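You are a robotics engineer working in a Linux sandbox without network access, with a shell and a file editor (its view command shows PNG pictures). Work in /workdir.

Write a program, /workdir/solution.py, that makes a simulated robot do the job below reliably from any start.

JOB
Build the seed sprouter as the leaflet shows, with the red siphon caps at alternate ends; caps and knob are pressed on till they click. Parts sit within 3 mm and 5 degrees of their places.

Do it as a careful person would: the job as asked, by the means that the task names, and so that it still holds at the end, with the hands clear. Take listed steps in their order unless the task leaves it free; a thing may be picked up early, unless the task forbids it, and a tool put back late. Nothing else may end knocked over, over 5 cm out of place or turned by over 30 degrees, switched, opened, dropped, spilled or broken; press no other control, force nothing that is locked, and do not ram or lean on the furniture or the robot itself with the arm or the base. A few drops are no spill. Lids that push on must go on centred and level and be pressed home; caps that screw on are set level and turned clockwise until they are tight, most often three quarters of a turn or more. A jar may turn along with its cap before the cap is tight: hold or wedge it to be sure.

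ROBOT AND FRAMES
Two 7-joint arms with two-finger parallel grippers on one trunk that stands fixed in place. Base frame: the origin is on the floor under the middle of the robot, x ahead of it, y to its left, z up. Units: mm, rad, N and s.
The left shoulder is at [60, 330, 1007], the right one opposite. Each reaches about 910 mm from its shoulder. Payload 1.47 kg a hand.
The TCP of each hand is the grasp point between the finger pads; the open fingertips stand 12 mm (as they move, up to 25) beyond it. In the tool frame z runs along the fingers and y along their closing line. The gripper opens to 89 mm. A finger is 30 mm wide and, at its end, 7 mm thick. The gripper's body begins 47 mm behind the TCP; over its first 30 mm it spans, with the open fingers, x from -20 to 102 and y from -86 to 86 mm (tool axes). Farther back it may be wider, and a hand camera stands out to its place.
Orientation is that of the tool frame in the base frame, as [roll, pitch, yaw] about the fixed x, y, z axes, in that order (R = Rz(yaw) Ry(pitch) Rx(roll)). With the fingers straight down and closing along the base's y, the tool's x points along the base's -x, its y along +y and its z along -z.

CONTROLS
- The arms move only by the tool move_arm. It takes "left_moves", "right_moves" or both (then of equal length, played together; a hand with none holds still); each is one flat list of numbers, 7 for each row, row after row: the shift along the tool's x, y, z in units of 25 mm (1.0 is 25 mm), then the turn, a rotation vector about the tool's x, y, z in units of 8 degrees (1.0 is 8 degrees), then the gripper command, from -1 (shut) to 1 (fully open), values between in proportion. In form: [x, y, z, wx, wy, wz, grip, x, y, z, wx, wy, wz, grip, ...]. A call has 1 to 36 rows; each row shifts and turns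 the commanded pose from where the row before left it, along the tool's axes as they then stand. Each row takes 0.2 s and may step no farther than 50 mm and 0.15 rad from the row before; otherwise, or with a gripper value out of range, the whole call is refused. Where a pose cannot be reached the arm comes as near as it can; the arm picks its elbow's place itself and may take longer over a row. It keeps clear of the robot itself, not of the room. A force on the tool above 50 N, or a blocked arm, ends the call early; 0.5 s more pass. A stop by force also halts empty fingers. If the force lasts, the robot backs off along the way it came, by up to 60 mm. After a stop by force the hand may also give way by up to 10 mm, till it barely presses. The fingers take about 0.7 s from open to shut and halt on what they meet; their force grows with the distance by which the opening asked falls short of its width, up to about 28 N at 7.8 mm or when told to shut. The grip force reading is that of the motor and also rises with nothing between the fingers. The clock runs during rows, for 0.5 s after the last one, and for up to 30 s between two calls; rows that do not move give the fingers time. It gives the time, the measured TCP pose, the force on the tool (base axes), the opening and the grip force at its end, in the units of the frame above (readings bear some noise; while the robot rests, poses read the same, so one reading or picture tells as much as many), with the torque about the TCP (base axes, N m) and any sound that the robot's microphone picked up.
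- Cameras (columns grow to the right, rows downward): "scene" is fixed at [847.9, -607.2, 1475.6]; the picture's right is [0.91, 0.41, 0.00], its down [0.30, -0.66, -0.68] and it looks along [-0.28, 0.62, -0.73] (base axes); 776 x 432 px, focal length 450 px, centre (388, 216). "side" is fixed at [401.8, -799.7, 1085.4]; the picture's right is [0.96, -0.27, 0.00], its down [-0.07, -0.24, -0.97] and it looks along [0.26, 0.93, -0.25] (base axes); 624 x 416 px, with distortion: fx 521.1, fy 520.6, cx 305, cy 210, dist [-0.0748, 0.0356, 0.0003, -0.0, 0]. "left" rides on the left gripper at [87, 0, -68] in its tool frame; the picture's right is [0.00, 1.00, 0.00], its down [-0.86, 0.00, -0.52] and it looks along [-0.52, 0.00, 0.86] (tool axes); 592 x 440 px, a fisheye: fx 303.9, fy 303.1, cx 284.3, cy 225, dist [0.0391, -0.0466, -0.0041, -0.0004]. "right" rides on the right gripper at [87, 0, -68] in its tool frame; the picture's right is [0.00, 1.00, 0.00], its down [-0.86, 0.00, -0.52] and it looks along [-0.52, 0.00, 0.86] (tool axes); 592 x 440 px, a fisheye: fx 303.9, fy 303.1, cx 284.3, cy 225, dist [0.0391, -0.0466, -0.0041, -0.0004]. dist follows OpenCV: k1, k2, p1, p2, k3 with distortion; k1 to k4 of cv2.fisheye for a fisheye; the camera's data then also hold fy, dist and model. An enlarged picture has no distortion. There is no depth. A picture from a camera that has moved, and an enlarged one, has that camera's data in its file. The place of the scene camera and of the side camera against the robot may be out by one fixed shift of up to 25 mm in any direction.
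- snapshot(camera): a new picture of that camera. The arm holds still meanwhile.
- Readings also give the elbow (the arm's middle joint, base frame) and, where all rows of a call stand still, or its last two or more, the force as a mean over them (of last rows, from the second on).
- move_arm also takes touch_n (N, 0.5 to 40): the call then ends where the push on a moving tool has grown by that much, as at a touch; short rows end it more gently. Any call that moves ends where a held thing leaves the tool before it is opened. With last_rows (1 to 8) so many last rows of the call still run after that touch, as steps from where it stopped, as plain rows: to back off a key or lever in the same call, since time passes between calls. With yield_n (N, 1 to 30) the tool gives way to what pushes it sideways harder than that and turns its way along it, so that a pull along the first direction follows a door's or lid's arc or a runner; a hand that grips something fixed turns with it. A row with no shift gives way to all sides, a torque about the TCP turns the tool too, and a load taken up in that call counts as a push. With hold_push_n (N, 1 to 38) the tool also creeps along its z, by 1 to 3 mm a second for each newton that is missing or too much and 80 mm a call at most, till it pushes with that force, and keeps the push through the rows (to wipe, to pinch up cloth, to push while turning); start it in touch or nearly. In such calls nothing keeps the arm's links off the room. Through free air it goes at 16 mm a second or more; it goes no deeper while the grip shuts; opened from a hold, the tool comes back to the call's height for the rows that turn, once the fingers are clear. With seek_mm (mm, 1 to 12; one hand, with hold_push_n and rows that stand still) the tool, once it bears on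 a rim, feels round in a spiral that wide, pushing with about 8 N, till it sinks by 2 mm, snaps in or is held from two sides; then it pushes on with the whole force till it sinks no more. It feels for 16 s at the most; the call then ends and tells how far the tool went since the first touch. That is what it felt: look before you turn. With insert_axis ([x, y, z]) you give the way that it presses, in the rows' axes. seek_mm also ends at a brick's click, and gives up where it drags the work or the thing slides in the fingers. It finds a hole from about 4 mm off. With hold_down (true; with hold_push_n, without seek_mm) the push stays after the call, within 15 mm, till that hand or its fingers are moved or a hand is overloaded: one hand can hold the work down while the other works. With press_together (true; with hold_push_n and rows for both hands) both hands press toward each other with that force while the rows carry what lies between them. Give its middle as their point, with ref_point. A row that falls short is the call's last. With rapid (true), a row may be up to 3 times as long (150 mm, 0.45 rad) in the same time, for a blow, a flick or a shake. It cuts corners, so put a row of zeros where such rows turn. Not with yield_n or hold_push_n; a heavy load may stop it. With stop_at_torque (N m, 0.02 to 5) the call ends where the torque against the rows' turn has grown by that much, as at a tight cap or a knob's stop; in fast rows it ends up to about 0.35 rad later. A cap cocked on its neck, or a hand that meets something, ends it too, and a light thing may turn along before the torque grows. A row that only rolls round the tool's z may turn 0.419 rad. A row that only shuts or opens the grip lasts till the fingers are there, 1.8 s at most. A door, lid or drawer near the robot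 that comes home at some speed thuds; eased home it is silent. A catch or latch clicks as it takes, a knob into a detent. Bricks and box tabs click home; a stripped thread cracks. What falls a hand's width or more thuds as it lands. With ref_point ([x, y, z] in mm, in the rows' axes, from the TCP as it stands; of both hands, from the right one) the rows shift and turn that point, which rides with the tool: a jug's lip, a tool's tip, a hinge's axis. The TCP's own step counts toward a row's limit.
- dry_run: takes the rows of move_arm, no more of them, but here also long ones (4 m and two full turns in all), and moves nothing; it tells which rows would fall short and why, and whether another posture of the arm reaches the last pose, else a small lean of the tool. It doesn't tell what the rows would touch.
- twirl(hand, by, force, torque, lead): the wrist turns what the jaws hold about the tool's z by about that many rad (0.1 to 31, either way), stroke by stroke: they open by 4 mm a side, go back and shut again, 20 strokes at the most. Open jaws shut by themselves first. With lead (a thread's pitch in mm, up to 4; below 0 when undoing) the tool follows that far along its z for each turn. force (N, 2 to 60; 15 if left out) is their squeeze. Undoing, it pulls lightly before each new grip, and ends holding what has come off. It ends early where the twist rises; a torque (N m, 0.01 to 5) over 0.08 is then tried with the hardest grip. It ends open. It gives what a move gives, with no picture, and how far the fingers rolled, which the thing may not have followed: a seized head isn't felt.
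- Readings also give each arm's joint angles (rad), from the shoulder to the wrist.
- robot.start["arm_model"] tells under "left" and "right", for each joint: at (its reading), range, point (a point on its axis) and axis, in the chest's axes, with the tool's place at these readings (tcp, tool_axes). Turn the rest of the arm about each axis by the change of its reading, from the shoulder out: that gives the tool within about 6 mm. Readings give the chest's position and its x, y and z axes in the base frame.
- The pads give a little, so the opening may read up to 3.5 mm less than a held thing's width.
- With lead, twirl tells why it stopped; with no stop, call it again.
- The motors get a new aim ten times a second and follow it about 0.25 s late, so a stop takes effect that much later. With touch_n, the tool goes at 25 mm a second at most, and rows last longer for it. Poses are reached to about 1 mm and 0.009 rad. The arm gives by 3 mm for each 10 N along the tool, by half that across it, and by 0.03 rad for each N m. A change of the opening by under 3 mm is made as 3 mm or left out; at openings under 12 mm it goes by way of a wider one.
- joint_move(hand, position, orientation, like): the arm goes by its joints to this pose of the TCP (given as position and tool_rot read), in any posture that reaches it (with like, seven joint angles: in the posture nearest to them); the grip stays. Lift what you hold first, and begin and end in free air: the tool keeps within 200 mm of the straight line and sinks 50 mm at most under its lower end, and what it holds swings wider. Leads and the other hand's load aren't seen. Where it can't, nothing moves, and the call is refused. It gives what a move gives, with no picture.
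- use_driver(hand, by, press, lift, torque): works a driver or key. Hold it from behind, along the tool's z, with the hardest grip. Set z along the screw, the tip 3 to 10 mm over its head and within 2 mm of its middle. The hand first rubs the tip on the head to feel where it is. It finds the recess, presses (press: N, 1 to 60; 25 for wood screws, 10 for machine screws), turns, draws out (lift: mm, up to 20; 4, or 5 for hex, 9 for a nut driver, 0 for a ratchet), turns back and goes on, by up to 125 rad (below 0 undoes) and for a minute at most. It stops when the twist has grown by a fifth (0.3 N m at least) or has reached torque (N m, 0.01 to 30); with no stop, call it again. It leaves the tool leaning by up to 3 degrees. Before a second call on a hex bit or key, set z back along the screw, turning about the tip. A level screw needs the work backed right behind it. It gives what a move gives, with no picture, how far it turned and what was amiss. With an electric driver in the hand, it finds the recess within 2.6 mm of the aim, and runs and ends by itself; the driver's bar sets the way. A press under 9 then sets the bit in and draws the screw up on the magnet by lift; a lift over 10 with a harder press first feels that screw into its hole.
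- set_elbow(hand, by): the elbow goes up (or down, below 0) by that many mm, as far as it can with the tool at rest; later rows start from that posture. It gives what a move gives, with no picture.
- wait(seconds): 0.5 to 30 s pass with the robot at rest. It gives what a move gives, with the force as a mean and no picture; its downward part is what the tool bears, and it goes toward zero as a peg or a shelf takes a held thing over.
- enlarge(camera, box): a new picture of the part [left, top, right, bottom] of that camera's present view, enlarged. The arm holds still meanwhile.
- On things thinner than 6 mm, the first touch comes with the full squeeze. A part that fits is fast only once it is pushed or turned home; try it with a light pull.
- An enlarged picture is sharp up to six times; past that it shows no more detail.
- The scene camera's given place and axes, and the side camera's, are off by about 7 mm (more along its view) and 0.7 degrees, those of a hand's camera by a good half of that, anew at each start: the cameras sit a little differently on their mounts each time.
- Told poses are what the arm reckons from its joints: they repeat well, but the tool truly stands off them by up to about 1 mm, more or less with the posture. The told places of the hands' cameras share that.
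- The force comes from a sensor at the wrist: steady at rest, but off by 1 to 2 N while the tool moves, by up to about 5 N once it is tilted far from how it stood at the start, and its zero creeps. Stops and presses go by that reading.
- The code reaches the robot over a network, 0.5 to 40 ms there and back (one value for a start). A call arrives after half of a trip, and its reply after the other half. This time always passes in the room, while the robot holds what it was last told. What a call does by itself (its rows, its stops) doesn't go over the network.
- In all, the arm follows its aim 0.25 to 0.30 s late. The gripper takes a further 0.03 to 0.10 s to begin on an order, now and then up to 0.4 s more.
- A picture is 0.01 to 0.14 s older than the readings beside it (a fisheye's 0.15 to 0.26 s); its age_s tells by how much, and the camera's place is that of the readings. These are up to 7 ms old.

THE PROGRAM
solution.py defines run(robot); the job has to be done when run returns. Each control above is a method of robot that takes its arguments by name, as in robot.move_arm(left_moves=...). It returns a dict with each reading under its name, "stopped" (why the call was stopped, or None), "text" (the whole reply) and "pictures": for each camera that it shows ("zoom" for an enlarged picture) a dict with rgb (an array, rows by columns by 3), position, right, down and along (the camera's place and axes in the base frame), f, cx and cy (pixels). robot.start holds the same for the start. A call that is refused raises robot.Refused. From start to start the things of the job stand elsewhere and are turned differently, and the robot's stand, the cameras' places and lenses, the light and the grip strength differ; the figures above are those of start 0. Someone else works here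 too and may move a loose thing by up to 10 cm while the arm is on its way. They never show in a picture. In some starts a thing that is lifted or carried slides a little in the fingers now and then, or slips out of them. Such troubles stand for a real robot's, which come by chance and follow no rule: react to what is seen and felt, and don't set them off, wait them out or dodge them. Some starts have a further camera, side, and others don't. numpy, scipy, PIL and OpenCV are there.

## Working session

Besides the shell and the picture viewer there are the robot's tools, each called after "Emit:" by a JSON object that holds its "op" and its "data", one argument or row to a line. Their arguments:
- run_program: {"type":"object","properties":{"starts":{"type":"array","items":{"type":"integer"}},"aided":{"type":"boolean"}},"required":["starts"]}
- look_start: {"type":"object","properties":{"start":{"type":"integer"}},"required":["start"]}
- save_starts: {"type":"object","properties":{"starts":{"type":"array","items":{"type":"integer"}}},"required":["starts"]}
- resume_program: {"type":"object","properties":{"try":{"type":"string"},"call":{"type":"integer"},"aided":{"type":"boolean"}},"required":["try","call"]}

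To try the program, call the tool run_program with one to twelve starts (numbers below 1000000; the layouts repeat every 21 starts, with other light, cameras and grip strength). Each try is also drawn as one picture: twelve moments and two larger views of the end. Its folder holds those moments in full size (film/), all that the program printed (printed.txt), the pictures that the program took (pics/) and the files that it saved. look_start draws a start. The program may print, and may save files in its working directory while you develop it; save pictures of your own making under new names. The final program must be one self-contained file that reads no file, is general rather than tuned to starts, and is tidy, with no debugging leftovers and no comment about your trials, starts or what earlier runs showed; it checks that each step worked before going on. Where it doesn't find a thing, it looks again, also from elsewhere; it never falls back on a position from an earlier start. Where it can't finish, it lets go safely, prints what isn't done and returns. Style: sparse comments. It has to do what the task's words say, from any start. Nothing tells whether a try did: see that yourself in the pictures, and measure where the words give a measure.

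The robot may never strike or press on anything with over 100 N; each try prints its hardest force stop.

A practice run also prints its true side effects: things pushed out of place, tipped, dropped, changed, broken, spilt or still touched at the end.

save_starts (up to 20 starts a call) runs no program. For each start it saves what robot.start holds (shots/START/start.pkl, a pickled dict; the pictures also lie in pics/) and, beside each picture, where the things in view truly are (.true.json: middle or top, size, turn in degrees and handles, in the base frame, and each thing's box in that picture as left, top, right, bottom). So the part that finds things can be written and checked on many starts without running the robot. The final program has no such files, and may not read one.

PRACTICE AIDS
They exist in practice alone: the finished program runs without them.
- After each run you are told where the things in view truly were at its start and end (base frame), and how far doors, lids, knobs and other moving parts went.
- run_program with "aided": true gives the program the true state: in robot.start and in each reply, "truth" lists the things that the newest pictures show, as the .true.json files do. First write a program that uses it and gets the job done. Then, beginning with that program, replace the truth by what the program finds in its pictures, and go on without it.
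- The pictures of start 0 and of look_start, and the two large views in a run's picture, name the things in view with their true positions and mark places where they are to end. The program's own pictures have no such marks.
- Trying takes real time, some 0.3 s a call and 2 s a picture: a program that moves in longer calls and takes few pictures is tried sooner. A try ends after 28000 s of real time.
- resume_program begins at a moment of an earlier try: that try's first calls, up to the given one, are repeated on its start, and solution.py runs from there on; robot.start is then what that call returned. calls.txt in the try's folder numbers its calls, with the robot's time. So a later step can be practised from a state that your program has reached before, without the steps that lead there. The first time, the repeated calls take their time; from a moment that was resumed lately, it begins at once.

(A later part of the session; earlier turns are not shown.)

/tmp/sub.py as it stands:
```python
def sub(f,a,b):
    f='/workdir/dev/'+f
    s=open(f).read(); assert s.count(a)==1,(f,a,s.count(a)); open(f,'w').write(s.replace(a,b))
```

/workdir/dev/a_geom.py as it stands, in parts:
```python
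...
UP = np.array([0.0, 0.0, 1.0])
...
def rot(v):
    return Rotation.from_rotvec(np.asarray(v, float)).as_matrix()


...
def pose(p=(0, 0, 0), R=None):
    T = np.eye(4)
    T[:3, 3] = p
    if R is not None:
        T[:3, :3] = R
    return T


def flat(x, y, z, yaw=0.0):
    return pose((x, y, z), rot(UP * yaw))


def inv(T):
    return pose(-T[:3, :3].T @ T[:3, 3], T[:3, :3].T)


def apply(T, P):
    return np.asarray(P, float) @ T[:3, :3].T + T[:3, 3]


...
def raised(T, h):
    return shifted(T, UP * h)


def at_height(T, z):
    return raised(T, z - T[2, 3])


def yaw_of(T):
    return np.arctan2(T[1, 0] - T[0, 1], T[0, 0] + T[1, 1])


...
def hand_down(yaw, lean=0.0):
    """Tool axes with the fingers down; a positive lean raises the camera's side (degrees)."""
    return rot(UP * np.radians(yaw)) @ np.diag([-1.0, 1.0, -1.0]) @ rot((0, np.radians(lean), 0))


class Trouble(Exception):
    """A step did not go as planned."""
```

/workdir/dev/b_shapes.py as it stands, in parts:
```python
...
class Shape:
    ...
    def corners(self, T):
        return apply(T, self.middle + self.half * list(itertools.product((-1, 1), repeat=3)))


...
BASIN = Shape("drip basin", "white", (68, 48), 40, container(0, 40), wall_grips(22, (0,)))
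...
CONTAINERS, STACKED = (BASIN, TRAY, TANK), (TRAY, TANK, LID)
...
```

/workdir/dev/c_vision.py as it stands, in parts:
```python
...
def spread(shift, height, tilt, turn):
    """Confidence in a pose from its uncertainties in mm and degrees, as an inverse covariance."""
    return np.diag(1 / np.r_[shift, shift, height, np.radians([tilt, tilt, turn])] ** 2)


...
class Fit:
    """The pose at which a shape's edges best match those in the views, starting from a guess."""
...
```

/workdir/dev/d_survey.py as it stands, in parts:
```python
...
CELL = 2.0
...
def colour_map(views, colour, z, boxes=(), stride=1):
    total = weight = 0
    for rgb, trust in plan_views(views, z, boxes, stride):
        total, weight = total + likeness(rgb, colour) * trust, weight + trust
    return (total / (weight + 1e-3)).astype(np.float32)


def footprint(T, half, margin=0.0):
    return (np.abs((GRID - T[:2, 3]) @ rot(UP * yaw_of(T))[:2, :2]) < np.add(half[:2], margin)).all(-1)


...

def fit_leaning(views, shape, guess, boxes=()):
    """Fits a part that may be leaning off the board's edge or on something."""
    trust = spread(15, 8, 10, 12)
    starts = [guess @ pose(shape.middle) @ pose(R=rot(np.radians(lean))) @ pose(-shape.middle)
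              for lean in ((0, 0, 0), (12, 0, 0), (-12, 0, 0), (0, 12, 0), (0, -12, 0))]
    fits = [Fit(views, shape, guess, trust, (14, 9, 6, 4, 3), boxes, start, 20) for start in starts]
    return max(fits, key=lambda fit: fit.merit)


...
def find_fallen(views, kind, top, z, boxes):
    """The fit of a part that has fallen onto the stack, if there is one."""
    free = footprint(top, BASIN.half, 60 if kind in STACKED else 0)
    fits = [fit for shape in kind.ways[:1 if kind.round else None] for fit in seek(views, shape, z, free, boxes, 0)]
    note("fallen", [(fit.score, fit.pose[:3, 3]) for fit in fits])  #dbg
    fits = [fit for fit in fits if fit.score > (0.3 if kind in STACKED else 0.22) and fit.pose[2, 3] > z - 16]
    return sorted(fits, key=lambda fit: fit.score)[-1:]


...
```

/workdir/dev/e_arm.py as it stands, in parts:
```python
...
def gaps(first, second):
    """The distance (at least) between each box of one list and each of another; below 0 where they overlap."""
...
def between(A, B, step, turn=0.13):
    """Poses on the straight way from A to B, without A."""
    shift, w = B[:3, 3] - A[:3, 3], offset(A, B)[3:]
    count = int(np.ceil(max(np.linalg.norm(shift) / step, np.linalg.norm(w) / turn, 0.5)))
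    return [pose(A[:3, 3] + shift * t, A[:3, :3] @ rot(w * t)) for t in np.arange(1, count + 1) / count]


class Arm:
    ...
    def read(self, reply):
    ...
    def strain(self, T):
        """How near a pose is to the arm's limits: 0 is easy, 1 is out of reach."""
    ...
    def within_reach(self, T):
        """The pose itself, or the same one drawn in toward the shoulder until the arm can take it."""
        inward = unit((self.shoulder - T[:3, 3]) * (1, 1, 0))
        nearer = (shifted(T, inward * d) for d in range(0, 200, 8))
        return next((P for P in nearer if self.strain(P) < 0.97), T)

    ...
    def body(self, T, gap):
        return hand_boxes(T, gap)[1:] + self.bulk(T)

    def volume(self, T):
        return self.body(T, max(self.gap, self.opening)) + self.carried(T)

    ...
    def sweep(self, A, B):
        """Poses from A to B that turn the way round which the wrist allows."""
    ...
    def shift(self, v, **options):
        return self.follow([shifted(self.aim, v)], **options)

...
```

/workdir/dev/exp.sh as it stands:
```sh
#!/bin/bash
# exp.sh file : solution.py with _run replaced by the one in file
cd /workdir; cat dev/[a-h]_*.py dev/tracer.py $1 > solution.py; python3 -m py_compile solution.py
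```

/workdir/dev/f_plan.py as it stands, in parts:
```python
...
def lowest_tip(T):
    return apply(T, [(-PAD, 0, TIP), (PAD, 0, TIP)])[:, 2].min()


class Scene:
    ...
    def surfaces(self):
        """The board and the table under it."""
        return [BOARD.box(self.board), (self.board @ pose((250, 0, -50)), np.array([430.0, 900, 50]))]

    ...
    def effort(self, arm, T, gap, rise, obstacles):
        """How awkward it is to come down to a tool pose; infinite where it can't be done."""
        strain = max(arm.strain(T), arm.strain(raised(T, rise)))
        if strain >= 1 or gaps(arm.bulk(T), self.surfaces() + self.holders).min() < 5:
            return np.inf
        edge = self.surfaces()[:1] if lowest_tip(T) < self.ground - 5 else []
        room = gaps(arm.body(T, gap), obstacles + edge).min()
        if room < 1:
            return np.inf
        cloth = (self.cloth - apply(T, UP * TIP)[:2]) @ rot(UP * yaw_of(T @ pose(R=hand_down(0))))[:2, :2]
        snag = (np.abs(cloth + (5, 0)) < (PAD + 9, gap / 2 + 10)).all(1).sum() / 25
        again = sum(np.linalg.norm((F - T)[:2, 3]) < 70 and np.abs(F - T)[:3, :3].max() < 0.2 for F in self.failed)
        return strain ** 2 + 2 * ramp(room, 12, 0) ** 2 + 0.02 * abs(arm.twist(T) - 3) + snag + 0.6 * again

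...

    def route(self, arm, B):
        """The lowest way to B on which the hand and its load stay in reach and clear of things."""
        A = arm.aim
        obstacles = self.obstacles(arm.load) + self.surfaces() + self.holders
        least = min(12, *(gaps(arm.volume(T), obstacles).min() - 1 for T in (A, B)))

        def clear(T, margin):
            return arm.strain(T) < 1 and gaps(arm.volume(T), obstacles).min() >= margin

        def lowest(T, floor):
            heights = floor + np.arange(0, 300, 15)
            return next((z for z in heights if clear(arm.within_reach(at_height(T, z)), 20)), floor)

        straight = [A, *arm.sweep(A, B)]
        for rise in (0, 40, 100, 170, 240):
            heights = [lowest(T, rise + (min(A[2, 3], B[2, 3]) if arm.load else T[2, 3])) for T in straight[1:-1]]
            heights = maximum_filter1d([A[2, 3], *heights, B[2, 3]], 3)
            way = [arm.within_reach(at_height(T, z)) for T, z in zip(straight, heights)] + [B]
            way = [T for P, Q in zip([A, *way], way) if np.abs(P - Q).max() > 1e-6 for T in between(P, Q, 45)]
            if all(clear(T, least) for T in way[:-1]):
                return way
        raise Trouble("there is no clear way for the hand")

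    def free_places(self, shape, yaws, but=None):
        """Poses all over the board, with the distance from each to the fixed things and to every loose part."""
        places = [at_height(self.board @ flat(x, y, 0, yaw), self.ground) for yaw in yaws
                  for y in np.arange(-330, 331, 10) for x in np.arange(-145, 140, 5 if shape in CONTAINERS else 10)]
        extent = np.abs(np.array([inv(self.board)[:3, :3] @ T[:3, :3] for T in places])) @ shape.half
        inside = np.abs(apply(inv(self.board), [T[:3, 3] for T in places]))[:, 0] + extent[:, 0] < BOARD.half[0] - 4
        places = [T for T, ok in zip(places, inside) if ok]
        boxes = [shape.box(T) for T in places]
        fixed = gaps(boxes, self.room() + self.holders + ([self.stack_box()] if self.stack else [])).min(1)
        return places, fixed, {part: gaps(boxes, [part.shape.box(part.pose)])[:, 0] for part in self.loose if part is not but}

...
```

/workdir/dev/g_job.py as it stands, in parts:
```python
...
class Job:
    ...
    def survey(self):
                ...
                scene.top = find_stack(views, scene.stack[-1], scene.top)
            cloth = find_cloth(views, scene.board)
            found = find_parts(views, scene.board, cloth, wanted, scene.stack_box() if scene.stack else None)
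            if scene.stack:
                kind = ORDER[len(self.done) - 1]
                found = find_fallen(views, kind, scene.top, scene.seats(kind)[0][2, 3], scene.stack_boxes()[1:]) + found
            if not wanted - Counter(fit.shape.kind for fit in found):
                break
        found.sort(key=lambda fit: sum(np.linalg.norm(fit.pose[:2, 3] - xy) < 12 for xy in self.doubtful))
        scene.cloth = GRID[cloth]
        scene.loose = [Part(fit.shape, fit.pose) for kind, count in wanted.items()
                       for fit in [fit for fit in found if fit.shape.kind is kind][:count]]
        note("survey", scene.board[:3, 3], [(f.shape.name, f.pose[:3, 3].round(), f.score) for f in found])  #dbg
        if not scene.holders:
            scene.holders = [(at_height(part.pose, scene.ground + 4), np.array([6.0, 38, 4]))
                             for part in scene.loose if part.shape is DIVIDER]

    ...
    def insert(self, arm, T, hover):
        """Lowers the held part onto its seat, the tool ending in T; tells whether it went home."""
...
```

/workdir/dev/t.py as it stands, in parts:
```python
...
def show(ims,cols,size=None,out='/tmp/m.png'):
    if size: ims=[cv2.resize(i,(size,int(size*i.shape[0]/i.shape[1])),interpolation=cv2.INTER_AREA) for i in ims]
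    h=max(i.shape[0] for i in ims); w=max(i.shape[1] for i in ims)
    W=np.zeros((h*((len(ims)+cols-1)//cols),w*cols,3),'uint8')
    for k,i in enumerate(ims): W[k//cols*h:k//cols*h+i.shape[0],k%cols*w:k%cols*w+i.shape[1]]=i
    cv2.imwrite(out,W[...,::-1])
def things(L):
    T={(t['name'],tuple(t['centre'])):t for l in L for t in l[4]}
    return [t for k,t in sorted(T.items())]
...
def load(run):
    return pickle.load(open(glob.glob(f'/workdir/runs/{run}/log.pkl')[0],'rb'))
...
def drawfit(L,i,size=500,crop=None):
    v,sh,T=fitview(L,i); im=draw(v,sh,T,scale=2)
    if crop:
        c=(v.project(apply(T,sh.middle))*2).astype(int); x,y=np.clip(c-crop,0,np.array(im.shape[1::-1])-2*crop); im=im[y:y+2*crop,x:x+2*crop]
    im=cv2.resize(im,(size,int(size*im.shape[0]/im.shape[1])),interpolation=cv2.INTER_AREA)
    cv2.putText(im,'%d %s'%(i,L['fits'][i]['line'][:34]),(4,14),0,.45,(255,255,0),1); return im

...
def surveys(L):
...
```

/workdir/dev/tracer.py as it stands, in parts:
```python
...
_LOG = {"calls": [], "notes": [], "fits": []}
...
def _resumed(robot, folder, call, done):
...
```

```bash
cd /workdir; grep -v " move " runs/020_start105/notes.txt | grep -B3 -A60 -m1 TROUBLE | cut -c1-330; grep -B3 "TROUBLE" runs/020_start17/notes.txt | cut -c1-200 | head -24
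```

```text
237 pressed seed tray True [0.2 0.0 -0.1] [0.0 -0.3 0.2]
237 plumb [-1.4 -0.8]
244 check seed tray 0.73 156 [-0.5 0.6 0.4 -0.3 0.1 -0.2] <53>
244 TROUBLE there is no place to look from
261 find_stack 0.46 [572.0 6.7 856.2]
261 fallen ((0.41 [522.5 -27.2 864.1]))
261 survey [667.8 15.5 736.7] ((divider [522.0 -27.0 864.0] 0.41) (water tank [586.0 443.0 752.0] 0.57) (lid [742.0 -175.0 757.0] 0.54) (divider [728.0 -344.0 753.0] 0.38) (siphon cap [604.0 -245.0 756.0] 0.43) (knob [818.0 -298.0 755.0] 0.65))
265 refit divider 0 0.25 58 [518.8 -28.3 864.4] [-3.7 -1.1 0.2 -0.5 -1.4 -0.4] <54>
265 TROUBLE the divider is not where it was seen
281 find_stack 0.45 [571.9 6.4 856.1]
281 fallen ((0.34 [523.5 -26.2 864.6]))
281 survey [667.8 15.5 736.7] ((water tank [586.0 443.0 752.0] 0.57) (lid [742.0 -175.0 757.0] 0.54) (divider [733.0 -345.0 752.0] 0.38) (siphon cap [605.0 -245.0 756.0] 0.42) (knob [819.0 -299.0 754.0] 0.66) (divider [524.0 -26.0 865.0] 0.34))
285 refit divider 0 0.58 61 [730.2 -343.2 756.3] [1.3 2.9 4.2 -1.1 -0.8 0.2] <55>
285 take divider right 0.35 [730.1 -343.4 792.0]
288 refit divider 0 0.62 59 [730.2 -343.3 756.3] [-0.1 0.1 -0.1 -0.1 -0.0 -0.0] <56>
291 gripped 2.90 [-0.5 0.3 0.1] [0.2 0.1 -0.1 -0.1 -0.3 -0.0]
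292 TROUBLE the divider did not come up
308 find_stack 0.46 [571.9 6.4 856.6]
308 fallen ((0.29 [523.6 -17.1 864.4]))
308 survey [667.8 15.5 736.7] ((water tank [586.0 443.0 751.0] 0.59) (lid [742.0 -175.0 757.0] 0.53) (divider [731.0 -322.0 757.0] 0.52) (siphon cap [605.0 -245.0 756.0] 0.42) (knob [817.0 -299.0 756.0] 0.66) (divider [524.0 -17.0 864.0] 0.29) (knob [524.0 -32.0 748.0] 0.20))
311 refit divider 1 0.83 30 [729.7 -322.5 757.4] [-0.2 0.8 0.2 -3.0 2.4 0.3] <57>
311 take divider right 18.47 [749.6 -323.9 786.4]
314 refit divider 1 0.75 39 [729.2 -322.1 756.4] [0.4 0.6 -1.0 1.5 2.5 0.1] <58>
318 gripped 0.00 [-0.4 -0.3 -0.6] [2.2 -0.2 -7.0 0.0 -0.1 -0.1]
319 TROUBLE the fingers missed the divider
328 unwind right [0.0 -0.1 0.6 -0.1 -0.1 0.1] [0.0 0.0 0.0 0.0 0.0 0.0 0.0] None
336 find_stack 0.44 [571.9 6.8 856.5]
336 fallen ((0.37 [522.5 -28.1 864.2]))
336 survey [667.8 15.5 736.7] ((water tank [586.0 444.0 752.0] 0.57) (lid [742.0 -175.0 757.0] 0.54) (divider [730.0 -322.0 757.0] 0.50) (siphon cap [605.0 -245.0 756.0] 0.40) (knob [818.0 -298.0 756.0] 0.62) (divider [523.0 -28.0 864.0] 0.37))
339 refit divider 1 0.73 39 [729.8 -322.4 757.7] [0.0 0.6 0.9 -2.7 4.2 0.0] <59>
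339 take divider right 2.83 [700.8 -322.8 781.9]
342 refit divider 1 0.74 38 [729.4 -322.5 756.2] [-0.1 0.5 -1.5 1.3 1.5 0.2] <60>
346 gripped 0.00 [-0.3 0.1 0.1] [0.4 -0.1 -7.8 0.1 -0.3 0.1]
347 TROUBLE the fingers missed the divider
114 move right [534.0 16.5 796.8] [-0.3 -2.2 -1.3 0.1 0.2 -0.2] [-0.1 -0.4 -0.2] 0.00  {}
114 gripped 0.00 [-0.1 -0.4 -0.2] [-0.6 0.2 0.0 -0.3 0.3 -0.1]
115 move right [534.0 16.5 796.8] [-0.2 -2.2 -1.3 0.1 0.2 -0.2] [0.0 -0.3 -0.1] 28.10  {}
115 TROUBLE the fingers missed the siphon cap
--
278 move right [730.7 -243.9 791.6] [0.1 0.2 -0.2 -0.2 0.1 -0.2] [0.5 -0.2 0.3] 2.90  {}
278 gripped 2.90 [0.5 -0.2 0.3] [-0.7 -0.3 -0.3 -0.0 -0.1 0.2]
279 move right [730.7 -243.9 831.6] [0.5 -0.5 -0.8 -0.2 0.2 -0.2] [-0.1 -0.3 0.0] 0.00 stopped in row 6 (right hand): the held thing left the tool; the comma {}
279 TROUBLE the divider did not come up
--
377 refit lid 0 0.78 94 [759.7 -39.5 756.5] [0.2 0.1 -0.1 -0.1 -0.2 0.0] <77>
377 take lid right 15.81 [760.2 -38.8 792.9]
378 move right [735.7 -77.8 931.8] [-1.4 -1.5 -0.0 0.2 0.0 -0.6] [-0.2 -0.2 -0.1] 22.80  {}
378 TROUBLE there is no clear way for the hand
--
399 refit lid 0 0.77 94 [760.0 -39.5 756.4] [-0.3 -0.3 -0.7 -0.2 -0.2 0.1] <79>
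399 take lid right 15.83 [760.5 -38.8 792.8]
400 move right [735.5 -77.2 932.3] [-1.3 -0.9 -0.3 0.1 0.0 -0.5] [0.0 -0.5 -0.2] 23.30  {}
400 TROUBLE there is no clear way for the hand
--
421 refit lid 0 0.75 94 [760.4 -39.2 757.8] [0.8 0.4 0.5 0.4 0.1 -0.1] <81>
421 take lid right 15.62 [760.9 -38.4 794.2]
422 move right [735.6 -78.4 932.2] [-1.5 -0.9 -0.3 0.1 0.0 -0.3] [0.0 -0.4 -0.2] 22.80  {}
422 TROUBLE there is no clear way for the hand
```

```bash
cd /workdir; cat > dev/slips.py <<'E'
import glob,re,sys,pickle,numpy as np
tot=0
for g in sys.argv[1:]:
  for d in sorted(glob.glob('/workdir/runs/'+g)):
    try: N=open(d+'/notes.txt').read().split('\n')
    except: continue
    C=pickle.load(open(d+'/log.pkl','rb'))['calls']
    out=[];k=0;name=None;t0=0;slid=[]
    for l in N:
        m=re.match(r'(\d+) take ([a-z ]+) (left|right)',l)
        if m: name,h=m[2],m[3]
        m=re.match(r'(\d+) gripped',l)
        if m: k+=1; c0=int(m[1])-1; t0=C[c0][2]['t']
        if 'SLID' in l: slid.append(k)
        if 'left the tool' in l:
            c=int(l.split()[0])-1; r=C[c][2]
            out.append('#%d %s %.1fs z%.0f d%.0f'%(k,name,r['t']-t0,r[h+'_position'][2],np.linalg.norm(np.subtract(r[h+'_position'],C[c0][2][h+'_position']))))
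    s=int(d.split('start')[-1])
    print(d.split('/')[-1],'L%d'%(s%21),'grips',k,'slid',slid,out)
E
python3 dev/slips.py '00[6-9]*' '01[3489]*' '02*'
```

```text
007_start1 L1 grips 0 slid [] []
007_start2 L2 grips 13 slid [] []
008_start1 L1 grips 12 slid [1, 1] ['#12 lid 4.5s z1030 d265']
008_start3 L3 grips 13 slid [3, 6, 9] []
008_start4 L4 grips 14 slid [4, 7] []
008_start5 L5 grips 13 slid [9] []
008_start6 L6 grips 2 slid [1] []
008_start7 L7 grips 14 slid [10] []
009_start10 L10 grips 9 slid [6] []
009_start11 L11 grips 14 slid [] []
009_start12 L12 grips 14 slid [] []
009_start13 L13 grips 14 slid [1] []
009_start15 L15 grips 13 slid [12, 13] []
009_start16 L16 grips 14 slid [2, 6] ['#14 lid 4.2s z999 d245']
009_start17 L17 grips 13 slid [8, 9, 10, 12] ['#13 divider 5.1s z955 d356']
009_start18 L18 grips 2 slid [] []
009_start19 L19 grips 14 slid [3, 12] []
009_start6 L6 grips 15 slid [1, 10] []
009_start8 L8 grips 13 slid [] []
009_start9 L9 grips 7 slid [] []
013_start14 L14 grips 21 slid [16] []
013_start16 L16 grips 16 slid [1, 7, 13, 14] []
013_start9 L9 grips 13 slid [10, 11] []
014_start14 L14 grips 16 slid [8] []
014_start9 L9 grips 10 slid [5] ['#3 divider 1.3s z834 d41', '#7 divider 4.6s z925 d264', '#8 divider 50.9s z792 d15']
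018_start9 L9 grips 10 slid [1, 1, 4, 9, 10] []
019_start1 L1 grips 16 slid [8, 13] []
019_start14 L14 grips 19 slid [19] []
019_start16 L16 grips 19 slid [14, 15, 19] ['#7 seed tray 4.7s z842 d150', '#12 divider 1.4s z830 d37', '#16 lid 1.6s z833 d40']
019_start17 L17 grips 12 slid [12] []
019_start6 L6 grips 8 slid [1] []
019_start9 L9 grips 17 slid [16, 17] ['#10 divider 2.0s z834 d40', '#11 divider 1.5s z834 d41']
020_start1 L1 grips 15 slid [13, 14, 15] ['#3 divider 1.4s z831 d40', '#13 lid 10.9s z969 d251']
020_start100 L16 grips 12 slid [10] ['#1 siphon cap 4.0s z821 d151', '#6 siphon cap 3.7s z884 d125']
020_start101 L17 grips 16 slid [16] []
020_start102 L18 grips 15 slid [4, 12, 15] []
020_start103 L19 grips 16 slid [10, 16] ['#9 seed tray 3.8s z846 d201']
020_start105 L0 grips 12 slid [2] ['#10 divider 1.8s z832 d40']
020_start14 L14 grips 19 slid [19] []
020_start17 L17 grips 17 slid [17] ['#11 divider 1.4s z832 d41']
020_start19 L19 grips 15 slid [4, 14] []
020_start6 L6 grips 8 slid [3] ['#2 drip basin 3.7s z855 d181', '#4 seed tray 83.6s z917 d236', '#7 seed tray 3.9s z855 d182']
```

```bash
cd /workdir; cat dev/slides.py; python3 dev/slides.py '009*' '019*' '020*' | cut -c1-260
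```

```text
exec(open('/workdir/dev/t.py').read())
NM={'drip basin':BASIN,'seed tray':TRAY,'water tank':TANK,'sprouter lid':LID,'divider':DIVIDER,'siphon cap':CAP,'lid knob':KNOB}
for run in sorted(sum([glob.glob('/workdir/runs/'+a) for a in sys.argv[1:]],[])):
    L=pickle.load(open(run+'/log.pkl','rb'))
    out=[]
    for n in L['notes']:
        w=n.split()
        if len(w)>2 and w[1]=='take': name=' '.join(w[2:-5]); h=w[-5]
        if len(w)>2 and w[1]=='gripped':
            k=int(w[0])-1; ref=None; last=None
            while k<len(L['calls']):
                r=L['calls'][k][2]
                if h+'_position' in r:
                    T=pose(r[h+'_position'],Rotation.from_euler('xyz',r[h+'_tool_rot']).as_matrix())
                    gap=r[h+'_finger_gap']
                    if ref is not None and gap>ref[2]+4: break
                    c=[t for t in r.get('truth',[]) if NM.get(t['name']) is SH[name]]
                    if c:
                        t=min(c,key=lambda t:np.linalg.norm(np.array(t['centre'])-T[:3,3]) if ref is None else np.linalg.norm(apply(inv(T),t['centre'])-ref[0]))
                        p=apply(inv(T),t['centre'])
                        if ref is None: 
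                            if np.linalg.norm(p)<90: ref=(p,t['tilt'],gap); last=p
                        elif np.linalg.norm(p-last)>2.6 and np.linalg.norm(p-last)<35:
                            out.append('%d %s d=%s tilt %d F%.0f'%(k+1,name,(p-last).round(),t['tilt'],np.linalg.norm(r[h+'_contact_force']))); last=p
                    if ref is not None and gap<ref[2]-1.5: out.append('%d %s LOST z=%.0f %s'%(k+1,name,T[2,3],r.get('heard'))); break
                k+=1
    print(run[-11:],'; '.join(out)[:600])
009_start10 
009_start11 216 seed tray d=[-3. -0.  0.] tilt 1 F1
009_start12 
009_start13 
009_start15 162 seed tray d=[-2.  1. -0.] tilt 1 F1; 343 siphon cap d=[-2.  0. -3.] tilt 0 F1; 479 siphon cap d=[-1.  1. -3.] tilt 0 F18
009_start16 129 siphon cap d=[-1. -0. -3.] tilt 0 F1; 330 lid LOST z=999 thud
009_start17 154 seed tray d=[ 1. -0.  3.] tilt 3 F1; 157 seed tray d=[0. 0. 3.] tilt 4 F1; 171 seed tray d=[-1.  0. -3.] tilt 1 F5; 242 seed tray d=[-0.  0.  4.] tilt 4 F1; 694 divider LOST z=955 thud
009_start18 
009_start19 69 seed tray d=[-1. -0.  8.] tilt 1 F1; 288 water tank d=[-1. -0.  5.] tilt 1 F1
/009_start6 247 seed tray d=[-0.  1.  4.] tilt 1 F0
/009_start8 
/009_start9 70 divider d=[-0. -0.  3.] tilt 0 F0
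/019_start1 200 seed tray d=[2. 0. 6.] tilt 7 F1
019_start14 147 seed tray d=[3. 1. 0.] tilt 0 F0; 326 lid d=[ 2. -1. -0.] tilt 1 F1
019_start16 163 seed tray LOST z=842 None; 314 divider LOST z=830 None; 397 water tank d=[1. 0. 6.] tilt 1 F1; 419 lid LOST z=833 None
019_start17 164 divider d=[-0. -1.  3.] tilt 0 F0; 284 water tank d=[ 0. -0.  8.] tilt 1 F1
/019_start6 36 knob d=[-0. -0. -5.] tilt 0 F0
/019_start9 226 divider LOST z=834 None; 251 divider LOST z=834 None; 382 lid d=[-0. -0.  4.] tilt 1 F1
/020_start1 74 divider LOST z=831 None; 341 lid d=[-0. -0.  6.] tilt 0 F1; 345 lid d=[2. 5. 3.] tilt 1 F1; 345 lid LOST z=969 None; 415 lid d=[-1. -0.  3.] tilt 0 F0
20_start100 37 siphon cap LOST z=821 None; 187 siphon cap LOST z=884 None
20_start101 
20_start102 306 water tank d=[-1.  0.  6.] tilt 1 F0
20_start103 148 seed tray d=[0. 0. 4.] tilt 4 F1; 247 seed tray LOST z=846 None; 276 seed tray d=[-0. -0.  7.] tilt 1 F1; 430 knob d=[-1. -0.  3.] tilt 0 F1
20_start105 54 drip basin d=[0. 1. 5.] tilt 0 F1; 292 divider LOST z=832 None
020_start14 151 seed tray d=[ 3. -0. -0.] tilt 0 F0; 219 seed tray d=[ 2. -2.  1.] tilt 1 F1
020_start17 279 divider LOST z=832 None
020_start19 380 lid d=[ 0. -0.  3.] tilt 0 F0; 405 knob d=[-1. -0.  3.] tilt 0 F1
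/020_start6 53 drip basin LOST z=855 None; 123 seed tray d=[0. 1. 5.] tilt 1 F1; 141 seed tray d=[-1. -1.  5.] tilt 10 F1; 142 seed tray d=[-1. -1.  7.] tilt 11 F0; 163 seed tray LOST z=917 thud; 220 seed tray d=[-0.  1.  4.] tilt 6 F1; 229 seed tray d=[-1. -0
```

```bash
cd /workdir; python3 - <<'E'
import sys,re; sys.path.insert(0,'dev')
from t import *
for d in sorted(glob.glob('runs/019*')+glob.glob('runs/020*')):
    L=pickle.load(open(d+'/log.pkl','rb')); C=L['calls']; o=[]
    for l in L['notes']:
        m=re.match(r'(\d+) take ([a-z ]+) (left|right) (\S+)',l)
        if m: name,h,lean=m[2],m[3],m[4]
        m=re.match(r'(\d+) gripped',l)
        if m and name=='divider':
            k=int(m[1])-1; r=C[k][2]; r2=C[k+1][2]
            T=pose(r[h+'_position'],Rotation.from_euler('xyz',r[h+'_tool_rot']).as_matrix())
            t=min([t for t in r.get('truth',[]) if t['name']=='divider'],key=lambda t:np.linalg.norm(np.subtract(t['centre'],T[:3,3])))
            o.append('  %s %s lean %s gap %.1f gf %.0f/%.0f rel %s yaw %.0f F %s %s'%('LOST' if r2['stopped'] else 'ok  ',h[0],lean,r[h+'_finger_gap'],r[h+'_grasp_force'],r2[h+'_grasp_force'],apply(inv(T),t['centre']).round(),np.degrees(yaw_of(T@pose(R=hand_down(0)))),r[h+'_contact_force'],(r2['stopped'] or '')[:16]))
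    if any('LOST' in x for x in o): print(d); print('\n'.join(o))
E
```

```text
runs/019_start16
  ok   r lean 7.85 gap 2.7 gf 25/25 rel [ 0.  0. 25.] yaw 180 F [0.1, 0.5, -0.2] 
  ok   r lean 7.88 gap 2.7 gf 25/25 rel [ 0. -0. 25.] yaw -180 F [0.3, 0.3, -0.5] 
  LOST r lean 8.18 gap 2.7 gf 25/23 rel [ 2.  1. 25.] yaw 180 F [0.3, 0.1, -0.7] stopped in row 5
  ok   r lean 8.00 gap 3.0 gf 25/25 rel [ 2.  0. 24.] yaw 180 F [-0.1, -1.6, -1.1] 
runs/019_start9
  ok   r lean 8.07 gap 2.7 gf 23/23 rel [-1. -0. 26.] yaw -180 F [0.3, 0.0, 0.5] 
  ok   r lean 8.21 gap 2.7 gf 23/22 rel [-0. -1. 26.] yaw 180 F [0.4, -0.1, 0.4] 
  LOST r lean 8.13 gap 3.2 gf 24/21 rel [ 0.  0. 26.] yaw 180 F [0.3, -0.7, 0.7] stopped in row 7
  LOST r lean 8.20 gap 2.7 gf 23/21 rel [ 0.  0. 26.] yaw 180 F [0.5, -1.0, 0.4] stopped in row 6
  ok   r lean 8.16 gap 2.7 gf 23/22 rel [ 0. -0. 26.] yaw -180 F [0.1, -0.1, 0.6] 
runs/020_start1
  LOST r lean 0.20 gap 2.8 gf 25/21 rel [ 1. -0. 23.] yaw -180 F [-0.4, -0.2, 0.8] stopped in row 6
  ok   r lean 2.83 gap 2.8 gf 25/25 rel [-0. -0. 23.] yaw -179 F [-0.4, 0.0, 0.6] 
  ok   r lean 0.28 gap 2.8 gf 25/24 rel [-0. -0. 24.] yaw -180 F [-0.2, 0.1, 0.8] 
  ok   r lean 0.17 gap 2.8 gf 25/24 rel [ 1. -0. 23.] yaw -180 F [-0.5, 0.2, 0.9] 
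runs/020_start105
  ok   r lean 3.09 gap 2.9 gf 25/25 rel [ 0.  1. 24.] yaw 180 F [-0.4, -0.2, 0.0] 
  ok   r lean 0.39 gap 2.9 gf 25/26 rel [-1.  1. 24.] yaw -180 F [-0.2, 0.0, 0.1] 
  LOST r lean 0.35 gap 2.9 gf 25/22 rel [-0.  0. 24.] yaw 180 F [-0.5, 0.3, 0.1] stopped in row 7
  ok   r lean 18.47 gap 0.0 gf 23/0 rel [-30.   1.  28.] yaw 180 F [-0.4, -0.3, -0.6] 
  ok   r lean 2.83 gap 0.0 gf 20/0 rel [27.  1. 32.] yaw 180 F [-0.3, 0.1, 0.1] 
runs/020_start17
  ok   r lean 7.94 gap 3.1 gf 25/25 rel [ 1.  0. 26.] yaw -180 F [0.2, -2.1, 0.0] 
  ok   r lean 0.26 gap 2.9 gf 25/25 rel [ 1.  0. 23.] yaw -180 F [0.2, -0.4, 0.4] 
  LOST r lean 0.50 gap 2.9 gf 25/20 rel [ 1. -0. 24.] yaw 180 F [0.5, -0.2, 0.3] stopped in row 6
  ok   r lean 16.06 gap 2.9 gf 25/25 rel [-1.  0. 27.] yaw -180 F [0.0, -0.6, -0.7] 
```

```bash
cd /workdir; sed -n 224,227p runs/019_start9/calls.txt | cut -c1-150; cat > /tmp/x3.py <<'E'

def _run(robot):
    job = _resumed(robot, "019_start9", 225, 8)
    arm = job.arms[0]
    arm.opening = 0
    for k in range(10):
        arm.shift(UP * 3, rest=0)
        r = _LOG["calls"][-1][2]
        print(arm.tcp[:3, 3], arm.force, arm.gap, (arm.stopped or "")[:60], [t["centre"] for t in r["truth"] if t["name"] == "divider" and t["centre"][0] > 700])
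E
dev/exp.sh /tmp/x3.py
```

```text
224 378.1 s move_arm
225 379.6 s move_arm
226 381.6 s move_arm
227 383.3 s move_arm
```

Emit:
{"op": "resume_program", "data": {
  "try": "runs/019_start9",
  "call": 225,
  "aided": true
}}

```text
start 9: the program ran to its end; ended at 387 s after 10 calls; force stops 0; side effects: divider3 is still touched; picture: runs/021_start9/film.png
truly, at the start (base frame, mm): drip basin middle [729.0, 120.0, 776.0], turned -90.0 degrees; seed tray middle [740.0, 288.0, 775.0], turned -90.0 degrees; divider middle [734.0, -150.0, 768.0], turned -90.0 degrees; seed tray middle [586.0, 274.0, 775.0], turned 160.0 degrees; divider middle [734.0, -195.0, 768.0], turned -90.0 degrees; seed tray middle [835.0, 478.0, 772.0], turned 76.0 degrees; divider middle [734.0, -240.0, 768.0], turned -90.0 degrees; water tank middle [666.0, 515.0, 775.0], turned -111.0 degrees; sprouter lid middle [734.0, -48.0, 765.0], turned -90.0 degrees; siphon cap middle [587.0, -14.0, 764.0], turned -168.0 degrees; siphon cap middle [561.0, -79.0, 764.0], turned -53.0 degrees; siphon cap middle [632.0, -110.0, 764.0], turned -21.0 degrees; lid knob middle [642.0, -161.0, 767.0], turned -74.0 degrees; sprouter board middle [674.0, 120.0, 752.0], turned -90.0 degrees
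truly, at the end (base frame, mm): drip basin middle [578.0, 100.0, 776.0], turned -90.0 degrees; seed tray middle [578.0, 101.0, 843.0], turned -90.0 degrees; divider middle [579.0, 101.0, 809.0], turned -90.0 degrees; seed tray middle [578.0, 101.0, 810.0], turned 90.0 degrees; divider middle [579.0, 101.0, 842.0], turned -90.0 degrees; seed tray middle [579.0, 101.0, 876.0], turned 90.0 degrees; divider middle [733.0, -240.0, 798.0], turned -90.0 degrees; water tank middle [666.0, 515.0, 775.0], turned -111.0 degrees; sprouter lid middle [734.0, -48.0, 765.0], turned -90.0 degrees; siphon cap middle [578.0, 145.0, 805.0], turned -3.0 degrees; siphon cap middle [578.0, 57.0, 838.0], turned 7.0 degrees; siphon cap middle [632.0, -110.0, 764.0], turned -21.0 degrees; lid knob middle [642.0, -161.0, 767.0], turned -74.0 degrees; checked napkin middle [720.0, -392.0, 761.0], its own corners [[727.0, -347.0, 741.0], [617.0, -370.0, 742.0], [745.0, -400.0, 780.0], [809.0, -446.0, 741.0]], 27% lying open; spinner leaflet middle [721.0, -207.0, 529.0], turned -90.0 degrees; sprouter board middle [674.0, 120.0, 752.0], turned -90.0 degrees
truly, parts that move: door lever turns from 0 (shut) to 40 (open) degrees: -0 at the start, -0 to -0 on the way, -0 at the end
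[ 730.2 -239.9  797.1] [ 0.2 -0.4 -0.1] 2.7  [[734.0, -240.0, 771.0]]
[ 730.  -239.7  800.1] [ 0.2 -0.5  0.2] 2.7  [[734.0, -240.0, 774.0]]
[ 730.  -239.9  802.5] [ 0.2 -0.1  0.3] 2.7  [[734.0, -240.0, 777.0]]
[ 730.3 -239.8  806. ] [ 0.2 -0.2  0.4] 2.7  [[734.0, -240.0, 780.0]]
[ 730.2 -239.8  809.1] [0.1 0.  0.3] 2.7  [[734.0, -240.0, 783.0]]
[ 730.1 -239.9  812. ] [-0.1 -0.2  0.3] 2.7  [[734.0, -240.0, 786.0]]
[ 729.9 -240.   815.1] [ 0.2 -0.3  0.3] 2.7  [[733.0, -240.0, 790.0]]
[ 729.6 -240.2  817.4] [ 0.  -0.3  0.4] 2.7  [[733.0, -240.0, 792.0]]
[ 729.7 -239.9  820.6] [0.1 0.1 0.2] 2.7  [[733.0, -240.0, 795.0]]
[ 729.9 -239.7  824.1] [ 0.2 -0.2  0.3] 2.7  [[733.0, -240.0, 798.0]]
calls 10 pictures 0 cpu 0
```

```bash
cd /workdir; cat dev/survey_test.py; python3 - <<'E'
import sys,re; sys.path.insert(0,'dev')
from t import *
L=load('020_start6')
for n in L['notes']:
    if 'basin' in n and int(n.split()[0])<125 and 'survey' not in n: print(n[:150])
arms,S=surveys(L)
print([ (t['centre'],t['yaw'],t['tilt']) for t in S[1][2] if 'basin' in t['name'] or 'lid' in t['name']])
ims=[drawfit(L,i,560) for i in (6,8,9)]
V=S[1][1]; board=flat(671.8,219.9,737.2)
w=colour_map(V,'white',765)[30:200,280:480]
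ims.append(cv2.resize(cv2.cvtColor((w*255).astype('uint8'),8),(560,476)))
show(ims,2)
E
```

```text
exec(open('/workdir/dev/t.py').read())
import time
def tp(t):
    return np.array(t['centre'])
runs=sorted(sum([glob.glob('/workdir/runs/'+a) for a in sys.argv[2:]],[]))
for run in runs[int(sys.argv[1])::2]:
    L=pickle.load(open(run+'/log.pkl','rb'))
    arms,S=surveys(L)
    done=set()
    for j,(k,V,truth) in enumerate(S):
        if j==0:
            first=[v for v in V]; B=find_board(V[:2])
        else:
            if len(V)<5: continue
        b=[t for t in truth if t['name']=='drip basin']
        st=[t for t in truth if t['name'] in NM and j and b and np.linalg.norm(tp(t)[:2]-tp(b[0])[:2])<60 and abs(b[0]['centre'][0]-580)<25]
        key=len(st),tuple(sorted(tuple(t['centre']) for t in truth if t['name'] in NM and t not in st))
        if key in done: continue
        done.add(key)
        box=None
        if st:
            top=max(t['foot_top_z'][1] for t in st); box=(flat(*b[0]['centre'][:2],(756+top)/2,np.radians(b[0]['yaw'])),np.array([68,48,(top-756)/2]))
        loose=[t for t in truth if t['name'] in NM and t not in st]
        wanted=Counter(NM[t['name']] for t in loose)
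        t0=time.time(); F=find_parts(V,B,find_cloth(V,B),wanted,box); bad=[]; worst=0
        for t in loose:
            sh=NM[t['name']]
            e=[np.linalg.norm((apply(f.pose,f.shape.middle)-t['centre'])[:2]) for f in F if f.shape.kind is sh]
            if not e or min(e)>6 or np.argmin(e)>=wanted[sh]: bad.append('%s %s tilt %d: %s'%(sh.name,t['centre'],t['tilt'],np.round(e)))
            else: worst=max(worst,min(e))
        extra=[(f.shape.name,f.shape.kind.ways.index(f.shape),f.pose[:3,3].round().tolist(),round(f.score,2)) for f in F if min([np.linalg.norm((apply(f.pose,f.shape.middle)-t['centre'])[:2]) for t in loose if NM[t['name']] is f.shape.kind]+[99])>8]
        print(run[-11:],k,'worst %.1f'%worst,'%.0fs'%(time.time()-t0),bad,'extra',extra,flush=True)
45 refit drip basin 0 0.76 157 [728.6 220.8 755.7] [1.5 -1.0 0.9 0.2 -0.6 0.1] <4>
45 take drip basin left 0.23 [682.2 220.4 803.0]
48 refit drip basin 0 0.65 147 [728.6 221.1 755.3] [0.2 -0.0 -0.4 0.1 -0.1 -0.1] <5>
73 refit drip basin 0 0.33 138 [699.6 165.4 765.9] [3.9 -1.7 5.2 -1.7 0.8 0.5] <6>
73 take drip basin left 7.39 [706.9 126.0 818.6]
76 refit drip basin 0 0.17 133 [704.8 161.4 769.5] [4.4 -5.3 3.0 4.0 0.8 1.0] <7>
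76 TROUBLE the drip basin is not where it was seen
97 refit drip basin 0 0.32 162 [699.1 168.4 770.2] [3.8 0.8 10.2 -1.7 0.5 0.3] <8>
97 take drip basin left 6.92 [633.1 163.9 817.8]
100 refit drip basin 0 0.37 158 [695.7 167.9 769.1] [-3.4 0.1 -1.1 -2.2 0.2 0.4] <9>
107 load drip basin 0.31 61.23 126 3.20 [0.9 0.1 0.1 1.4 0.9 -0.2] <10>
107 load drip basin 0.39 88.39 123 3.20 [-1.3 -0.4 7.3 1.3 0.4 0.0] <11>
116 stack drip basin 0.37 164 [578.1 -100.4 749.8] [0.0 -1.5 -8.4 -0.4 0.0 0.1] <13>
124 stack drip basin 0.35 161 [580.0 -101.1 753.3] [0.7 0.4 -4.9 -0.0 -0.2 0.1] <15>
[([680.0, 145.0, 784.0], -81.0, 7), ([740.0, 46.0, 765.0], -95.0, 0), ([566.0, 159.0, 767.0], -45.0, 0)]
```

View /tmp/m.png

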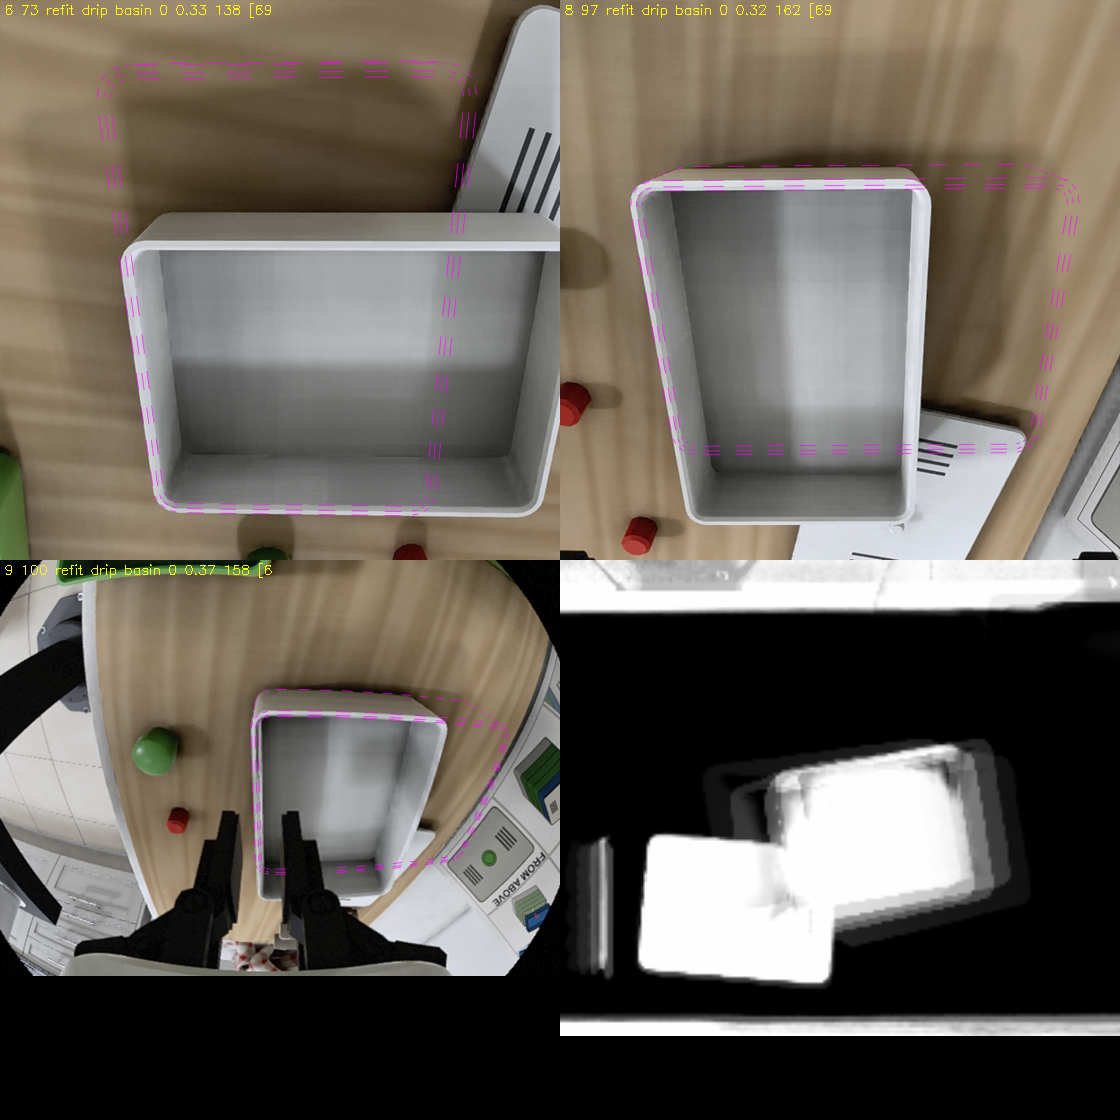

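```bash
cd /workdir; cp -r dev /tmp/dev_bak3; python3 - <<'E'
exec(open('/tmp/sub.py').read())
# survey
sub('d_survey.py','''def fit_leaning(views, shape, guess, boxes=()):
    """Fits a part that may be leaning off the board's edge or on something."""
    trust = spread(15, 8, 10, 12)
    starts = [guess @ pose(shape.middle) @ pose(R=rot(np.radians(lean))) @ pose(-shape.middle)
              for lean in ((0, 0, 0), (12, 0, 0), (-12, 0, 0), (0, 12, 0), (0, -12, 0))]
    fits = [Fit(views, shape, guess, trust, (14, 9, 6, 4, 3), boxes, start, 20) for start in starts]
    return max(fits, key=lambda fit: fit.merit)
''','''def fit_leaning(views, shape, guess, boxes=(), reaches=(14, 9, 6, 4, 3)):
    """Fits a part that may be leaning on something; a poor fit is tried again crosswise, from each of its corners."""

    def best(guesses, angles):
        leans = [(0, 0, 0), *(np.radians(angle) * side * axis for angle in angles for side in (-1, 1) for axis in np.eye(3)[:2])]
        fits = (Fit(views, shape, T, spread(15, 8, 10, 12), reaches, boxes,
                    T @ pose(shape.middle + UP * 25 * np.linalg.norm(lean), rot(lean)) @ pose(-shape.middle), 20)
                for T in guesses for lean in leans)
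        return max(fits, key=lambda fit: fit.merit)

    fit = best([guess], [12])
    if 0.17 < fit.score < 0.43 and shape.half[0] > 20:
        crosswise = [fit.pose @ flat(x, y, 0, np.pi / 2) for x in (-20, 20) for y in (-20, 20)]
        fit = max(fit, best(crosswise, []), key=lambda fit: fit.merit)
        fit = max(fit, best([fit.pose, guess], [14, 28]), key=lambda fit: fit.merit)
    return fit
''')
sub('d_survey.py','''    free = footprint(top, BASIN.half, 60 if kind in STACKED else 0)
''','''    free = footprint(top, BASIN.half, 60 if kind in STACKED else -4)
''')
sub('d_survey.py','''    fits = [fit for fit in fits if fit.score > (0.3 if kind in STACKED else 0.22) and fit.pose[2, 3] > z - 16]
''','''    fits = [fit for fit in fits if fit.score > (0.3 if kind in STACKED else 0.22) and fit.pose[2, 3] > z - 16
            and (free & footprint(fit.pose, (CELL, CELL))).any()]
''')
sub('g_job.py','''            found.sort(key=lambda fit: sum(np.linalg.norm(fit.pose[:2, 3] - xy) < 12 for xy in self.doubtful))
'''[4:],'''        found.sort(key=lambda fit: (sum(np.linalg.norm(fit.pose[:2, 3] - xy) < 12 for xy in self.doubtful), -fit.score))
''')
# plan
sub('f_plan.py','''        edge = self.surfaces()[:1] if lowest_tip(T) < self.ground - 5 else []
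        room = gaps(arm.body(T, gap), obstacles + edge).min()
''','''        height = lowest_tip(T) - self.ground
        room = gaps(arm.body(T, gap), obstacles + self.holders * int(height < 8) + self.surfaces()[:int(height < -5)]).min()
''')
a=open('dev/f_plan.py').read(); i=a.index('    def route(self'); j=a.index('    def free_places')
a=a[:i]+'''    def route(self, arm, B):
        """The lowest way to B on which the hand and its load stay in reach and clear of things."""
        A = arm.aim
        obstacles = self.obstacles(arm.load) + self.holders + [(raised(T, -8), half) for T, half in self.surfaces()]

        def room(T):
            return gaps(arm.volume(T), obstacles).min() if arm.strain(T) < 1 else -np.inf

        def lowest(T, floor):
            heights = floor + np.arange(0, 300, 10)
            return next((z for z in heights if room(arm.within_reach(at_height(T, z))) > 18), floor)

        straight = [A, *arm.sweep(A, B)]
        ends = min(room(A), room(B))
        best = min(0.5, ends - 1), None
        for rise in (0, None, 40, 100, 170, 240):
            way = straight[1:]
            if rise is not None:
                heights = [lowest(T, rise + (min(A[2, 3], B[2, 3]) if arm.load else T[2, 3])) for T in straight[1:-1]]
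                heights = maximum_filter1d([A[2, 3], *heights, B[2, 3]], 3)
                way = [arm.within_reach(at_height(T, z)) for T, z in zip(straight, heights)] + [B]
            steps = [(P, Q) for P, Q in zip([A, *way], way) if np.abs(P - Q).max() > 1e-6]
            least = min((room(T) for P, Q in steps for T in between(P, Q, 18)[:-1] + [Q] * (Q is not B)), default=np.inf)
            if least >= min(12, ends - 1):
                return way
            best = max(best, (least, way), key=lambda option: option[0])
        if not best[1]:
            raise Trouble("there is no clear way for the hand")
        return best[1]

'''+a[j:]
open('dev/f_plan.py','w').write(a)
E
sed -n '/def follow/,/return bool/p' dev/e_arm.py | head -8
```

```text
    def follow(self, poses, step=45.0, rest=2, **options):
        """Moves through the poses; tells whether something stopped the hand."""
        way = [self.aim]
        for T in poses:
            way += between(way[-1], T, step)
        for rows in self.rows(way[1:] + way[-1:] * rest):
            self.read(self.robot.move_arm(**rows, **options))
            if self.stopped:
```

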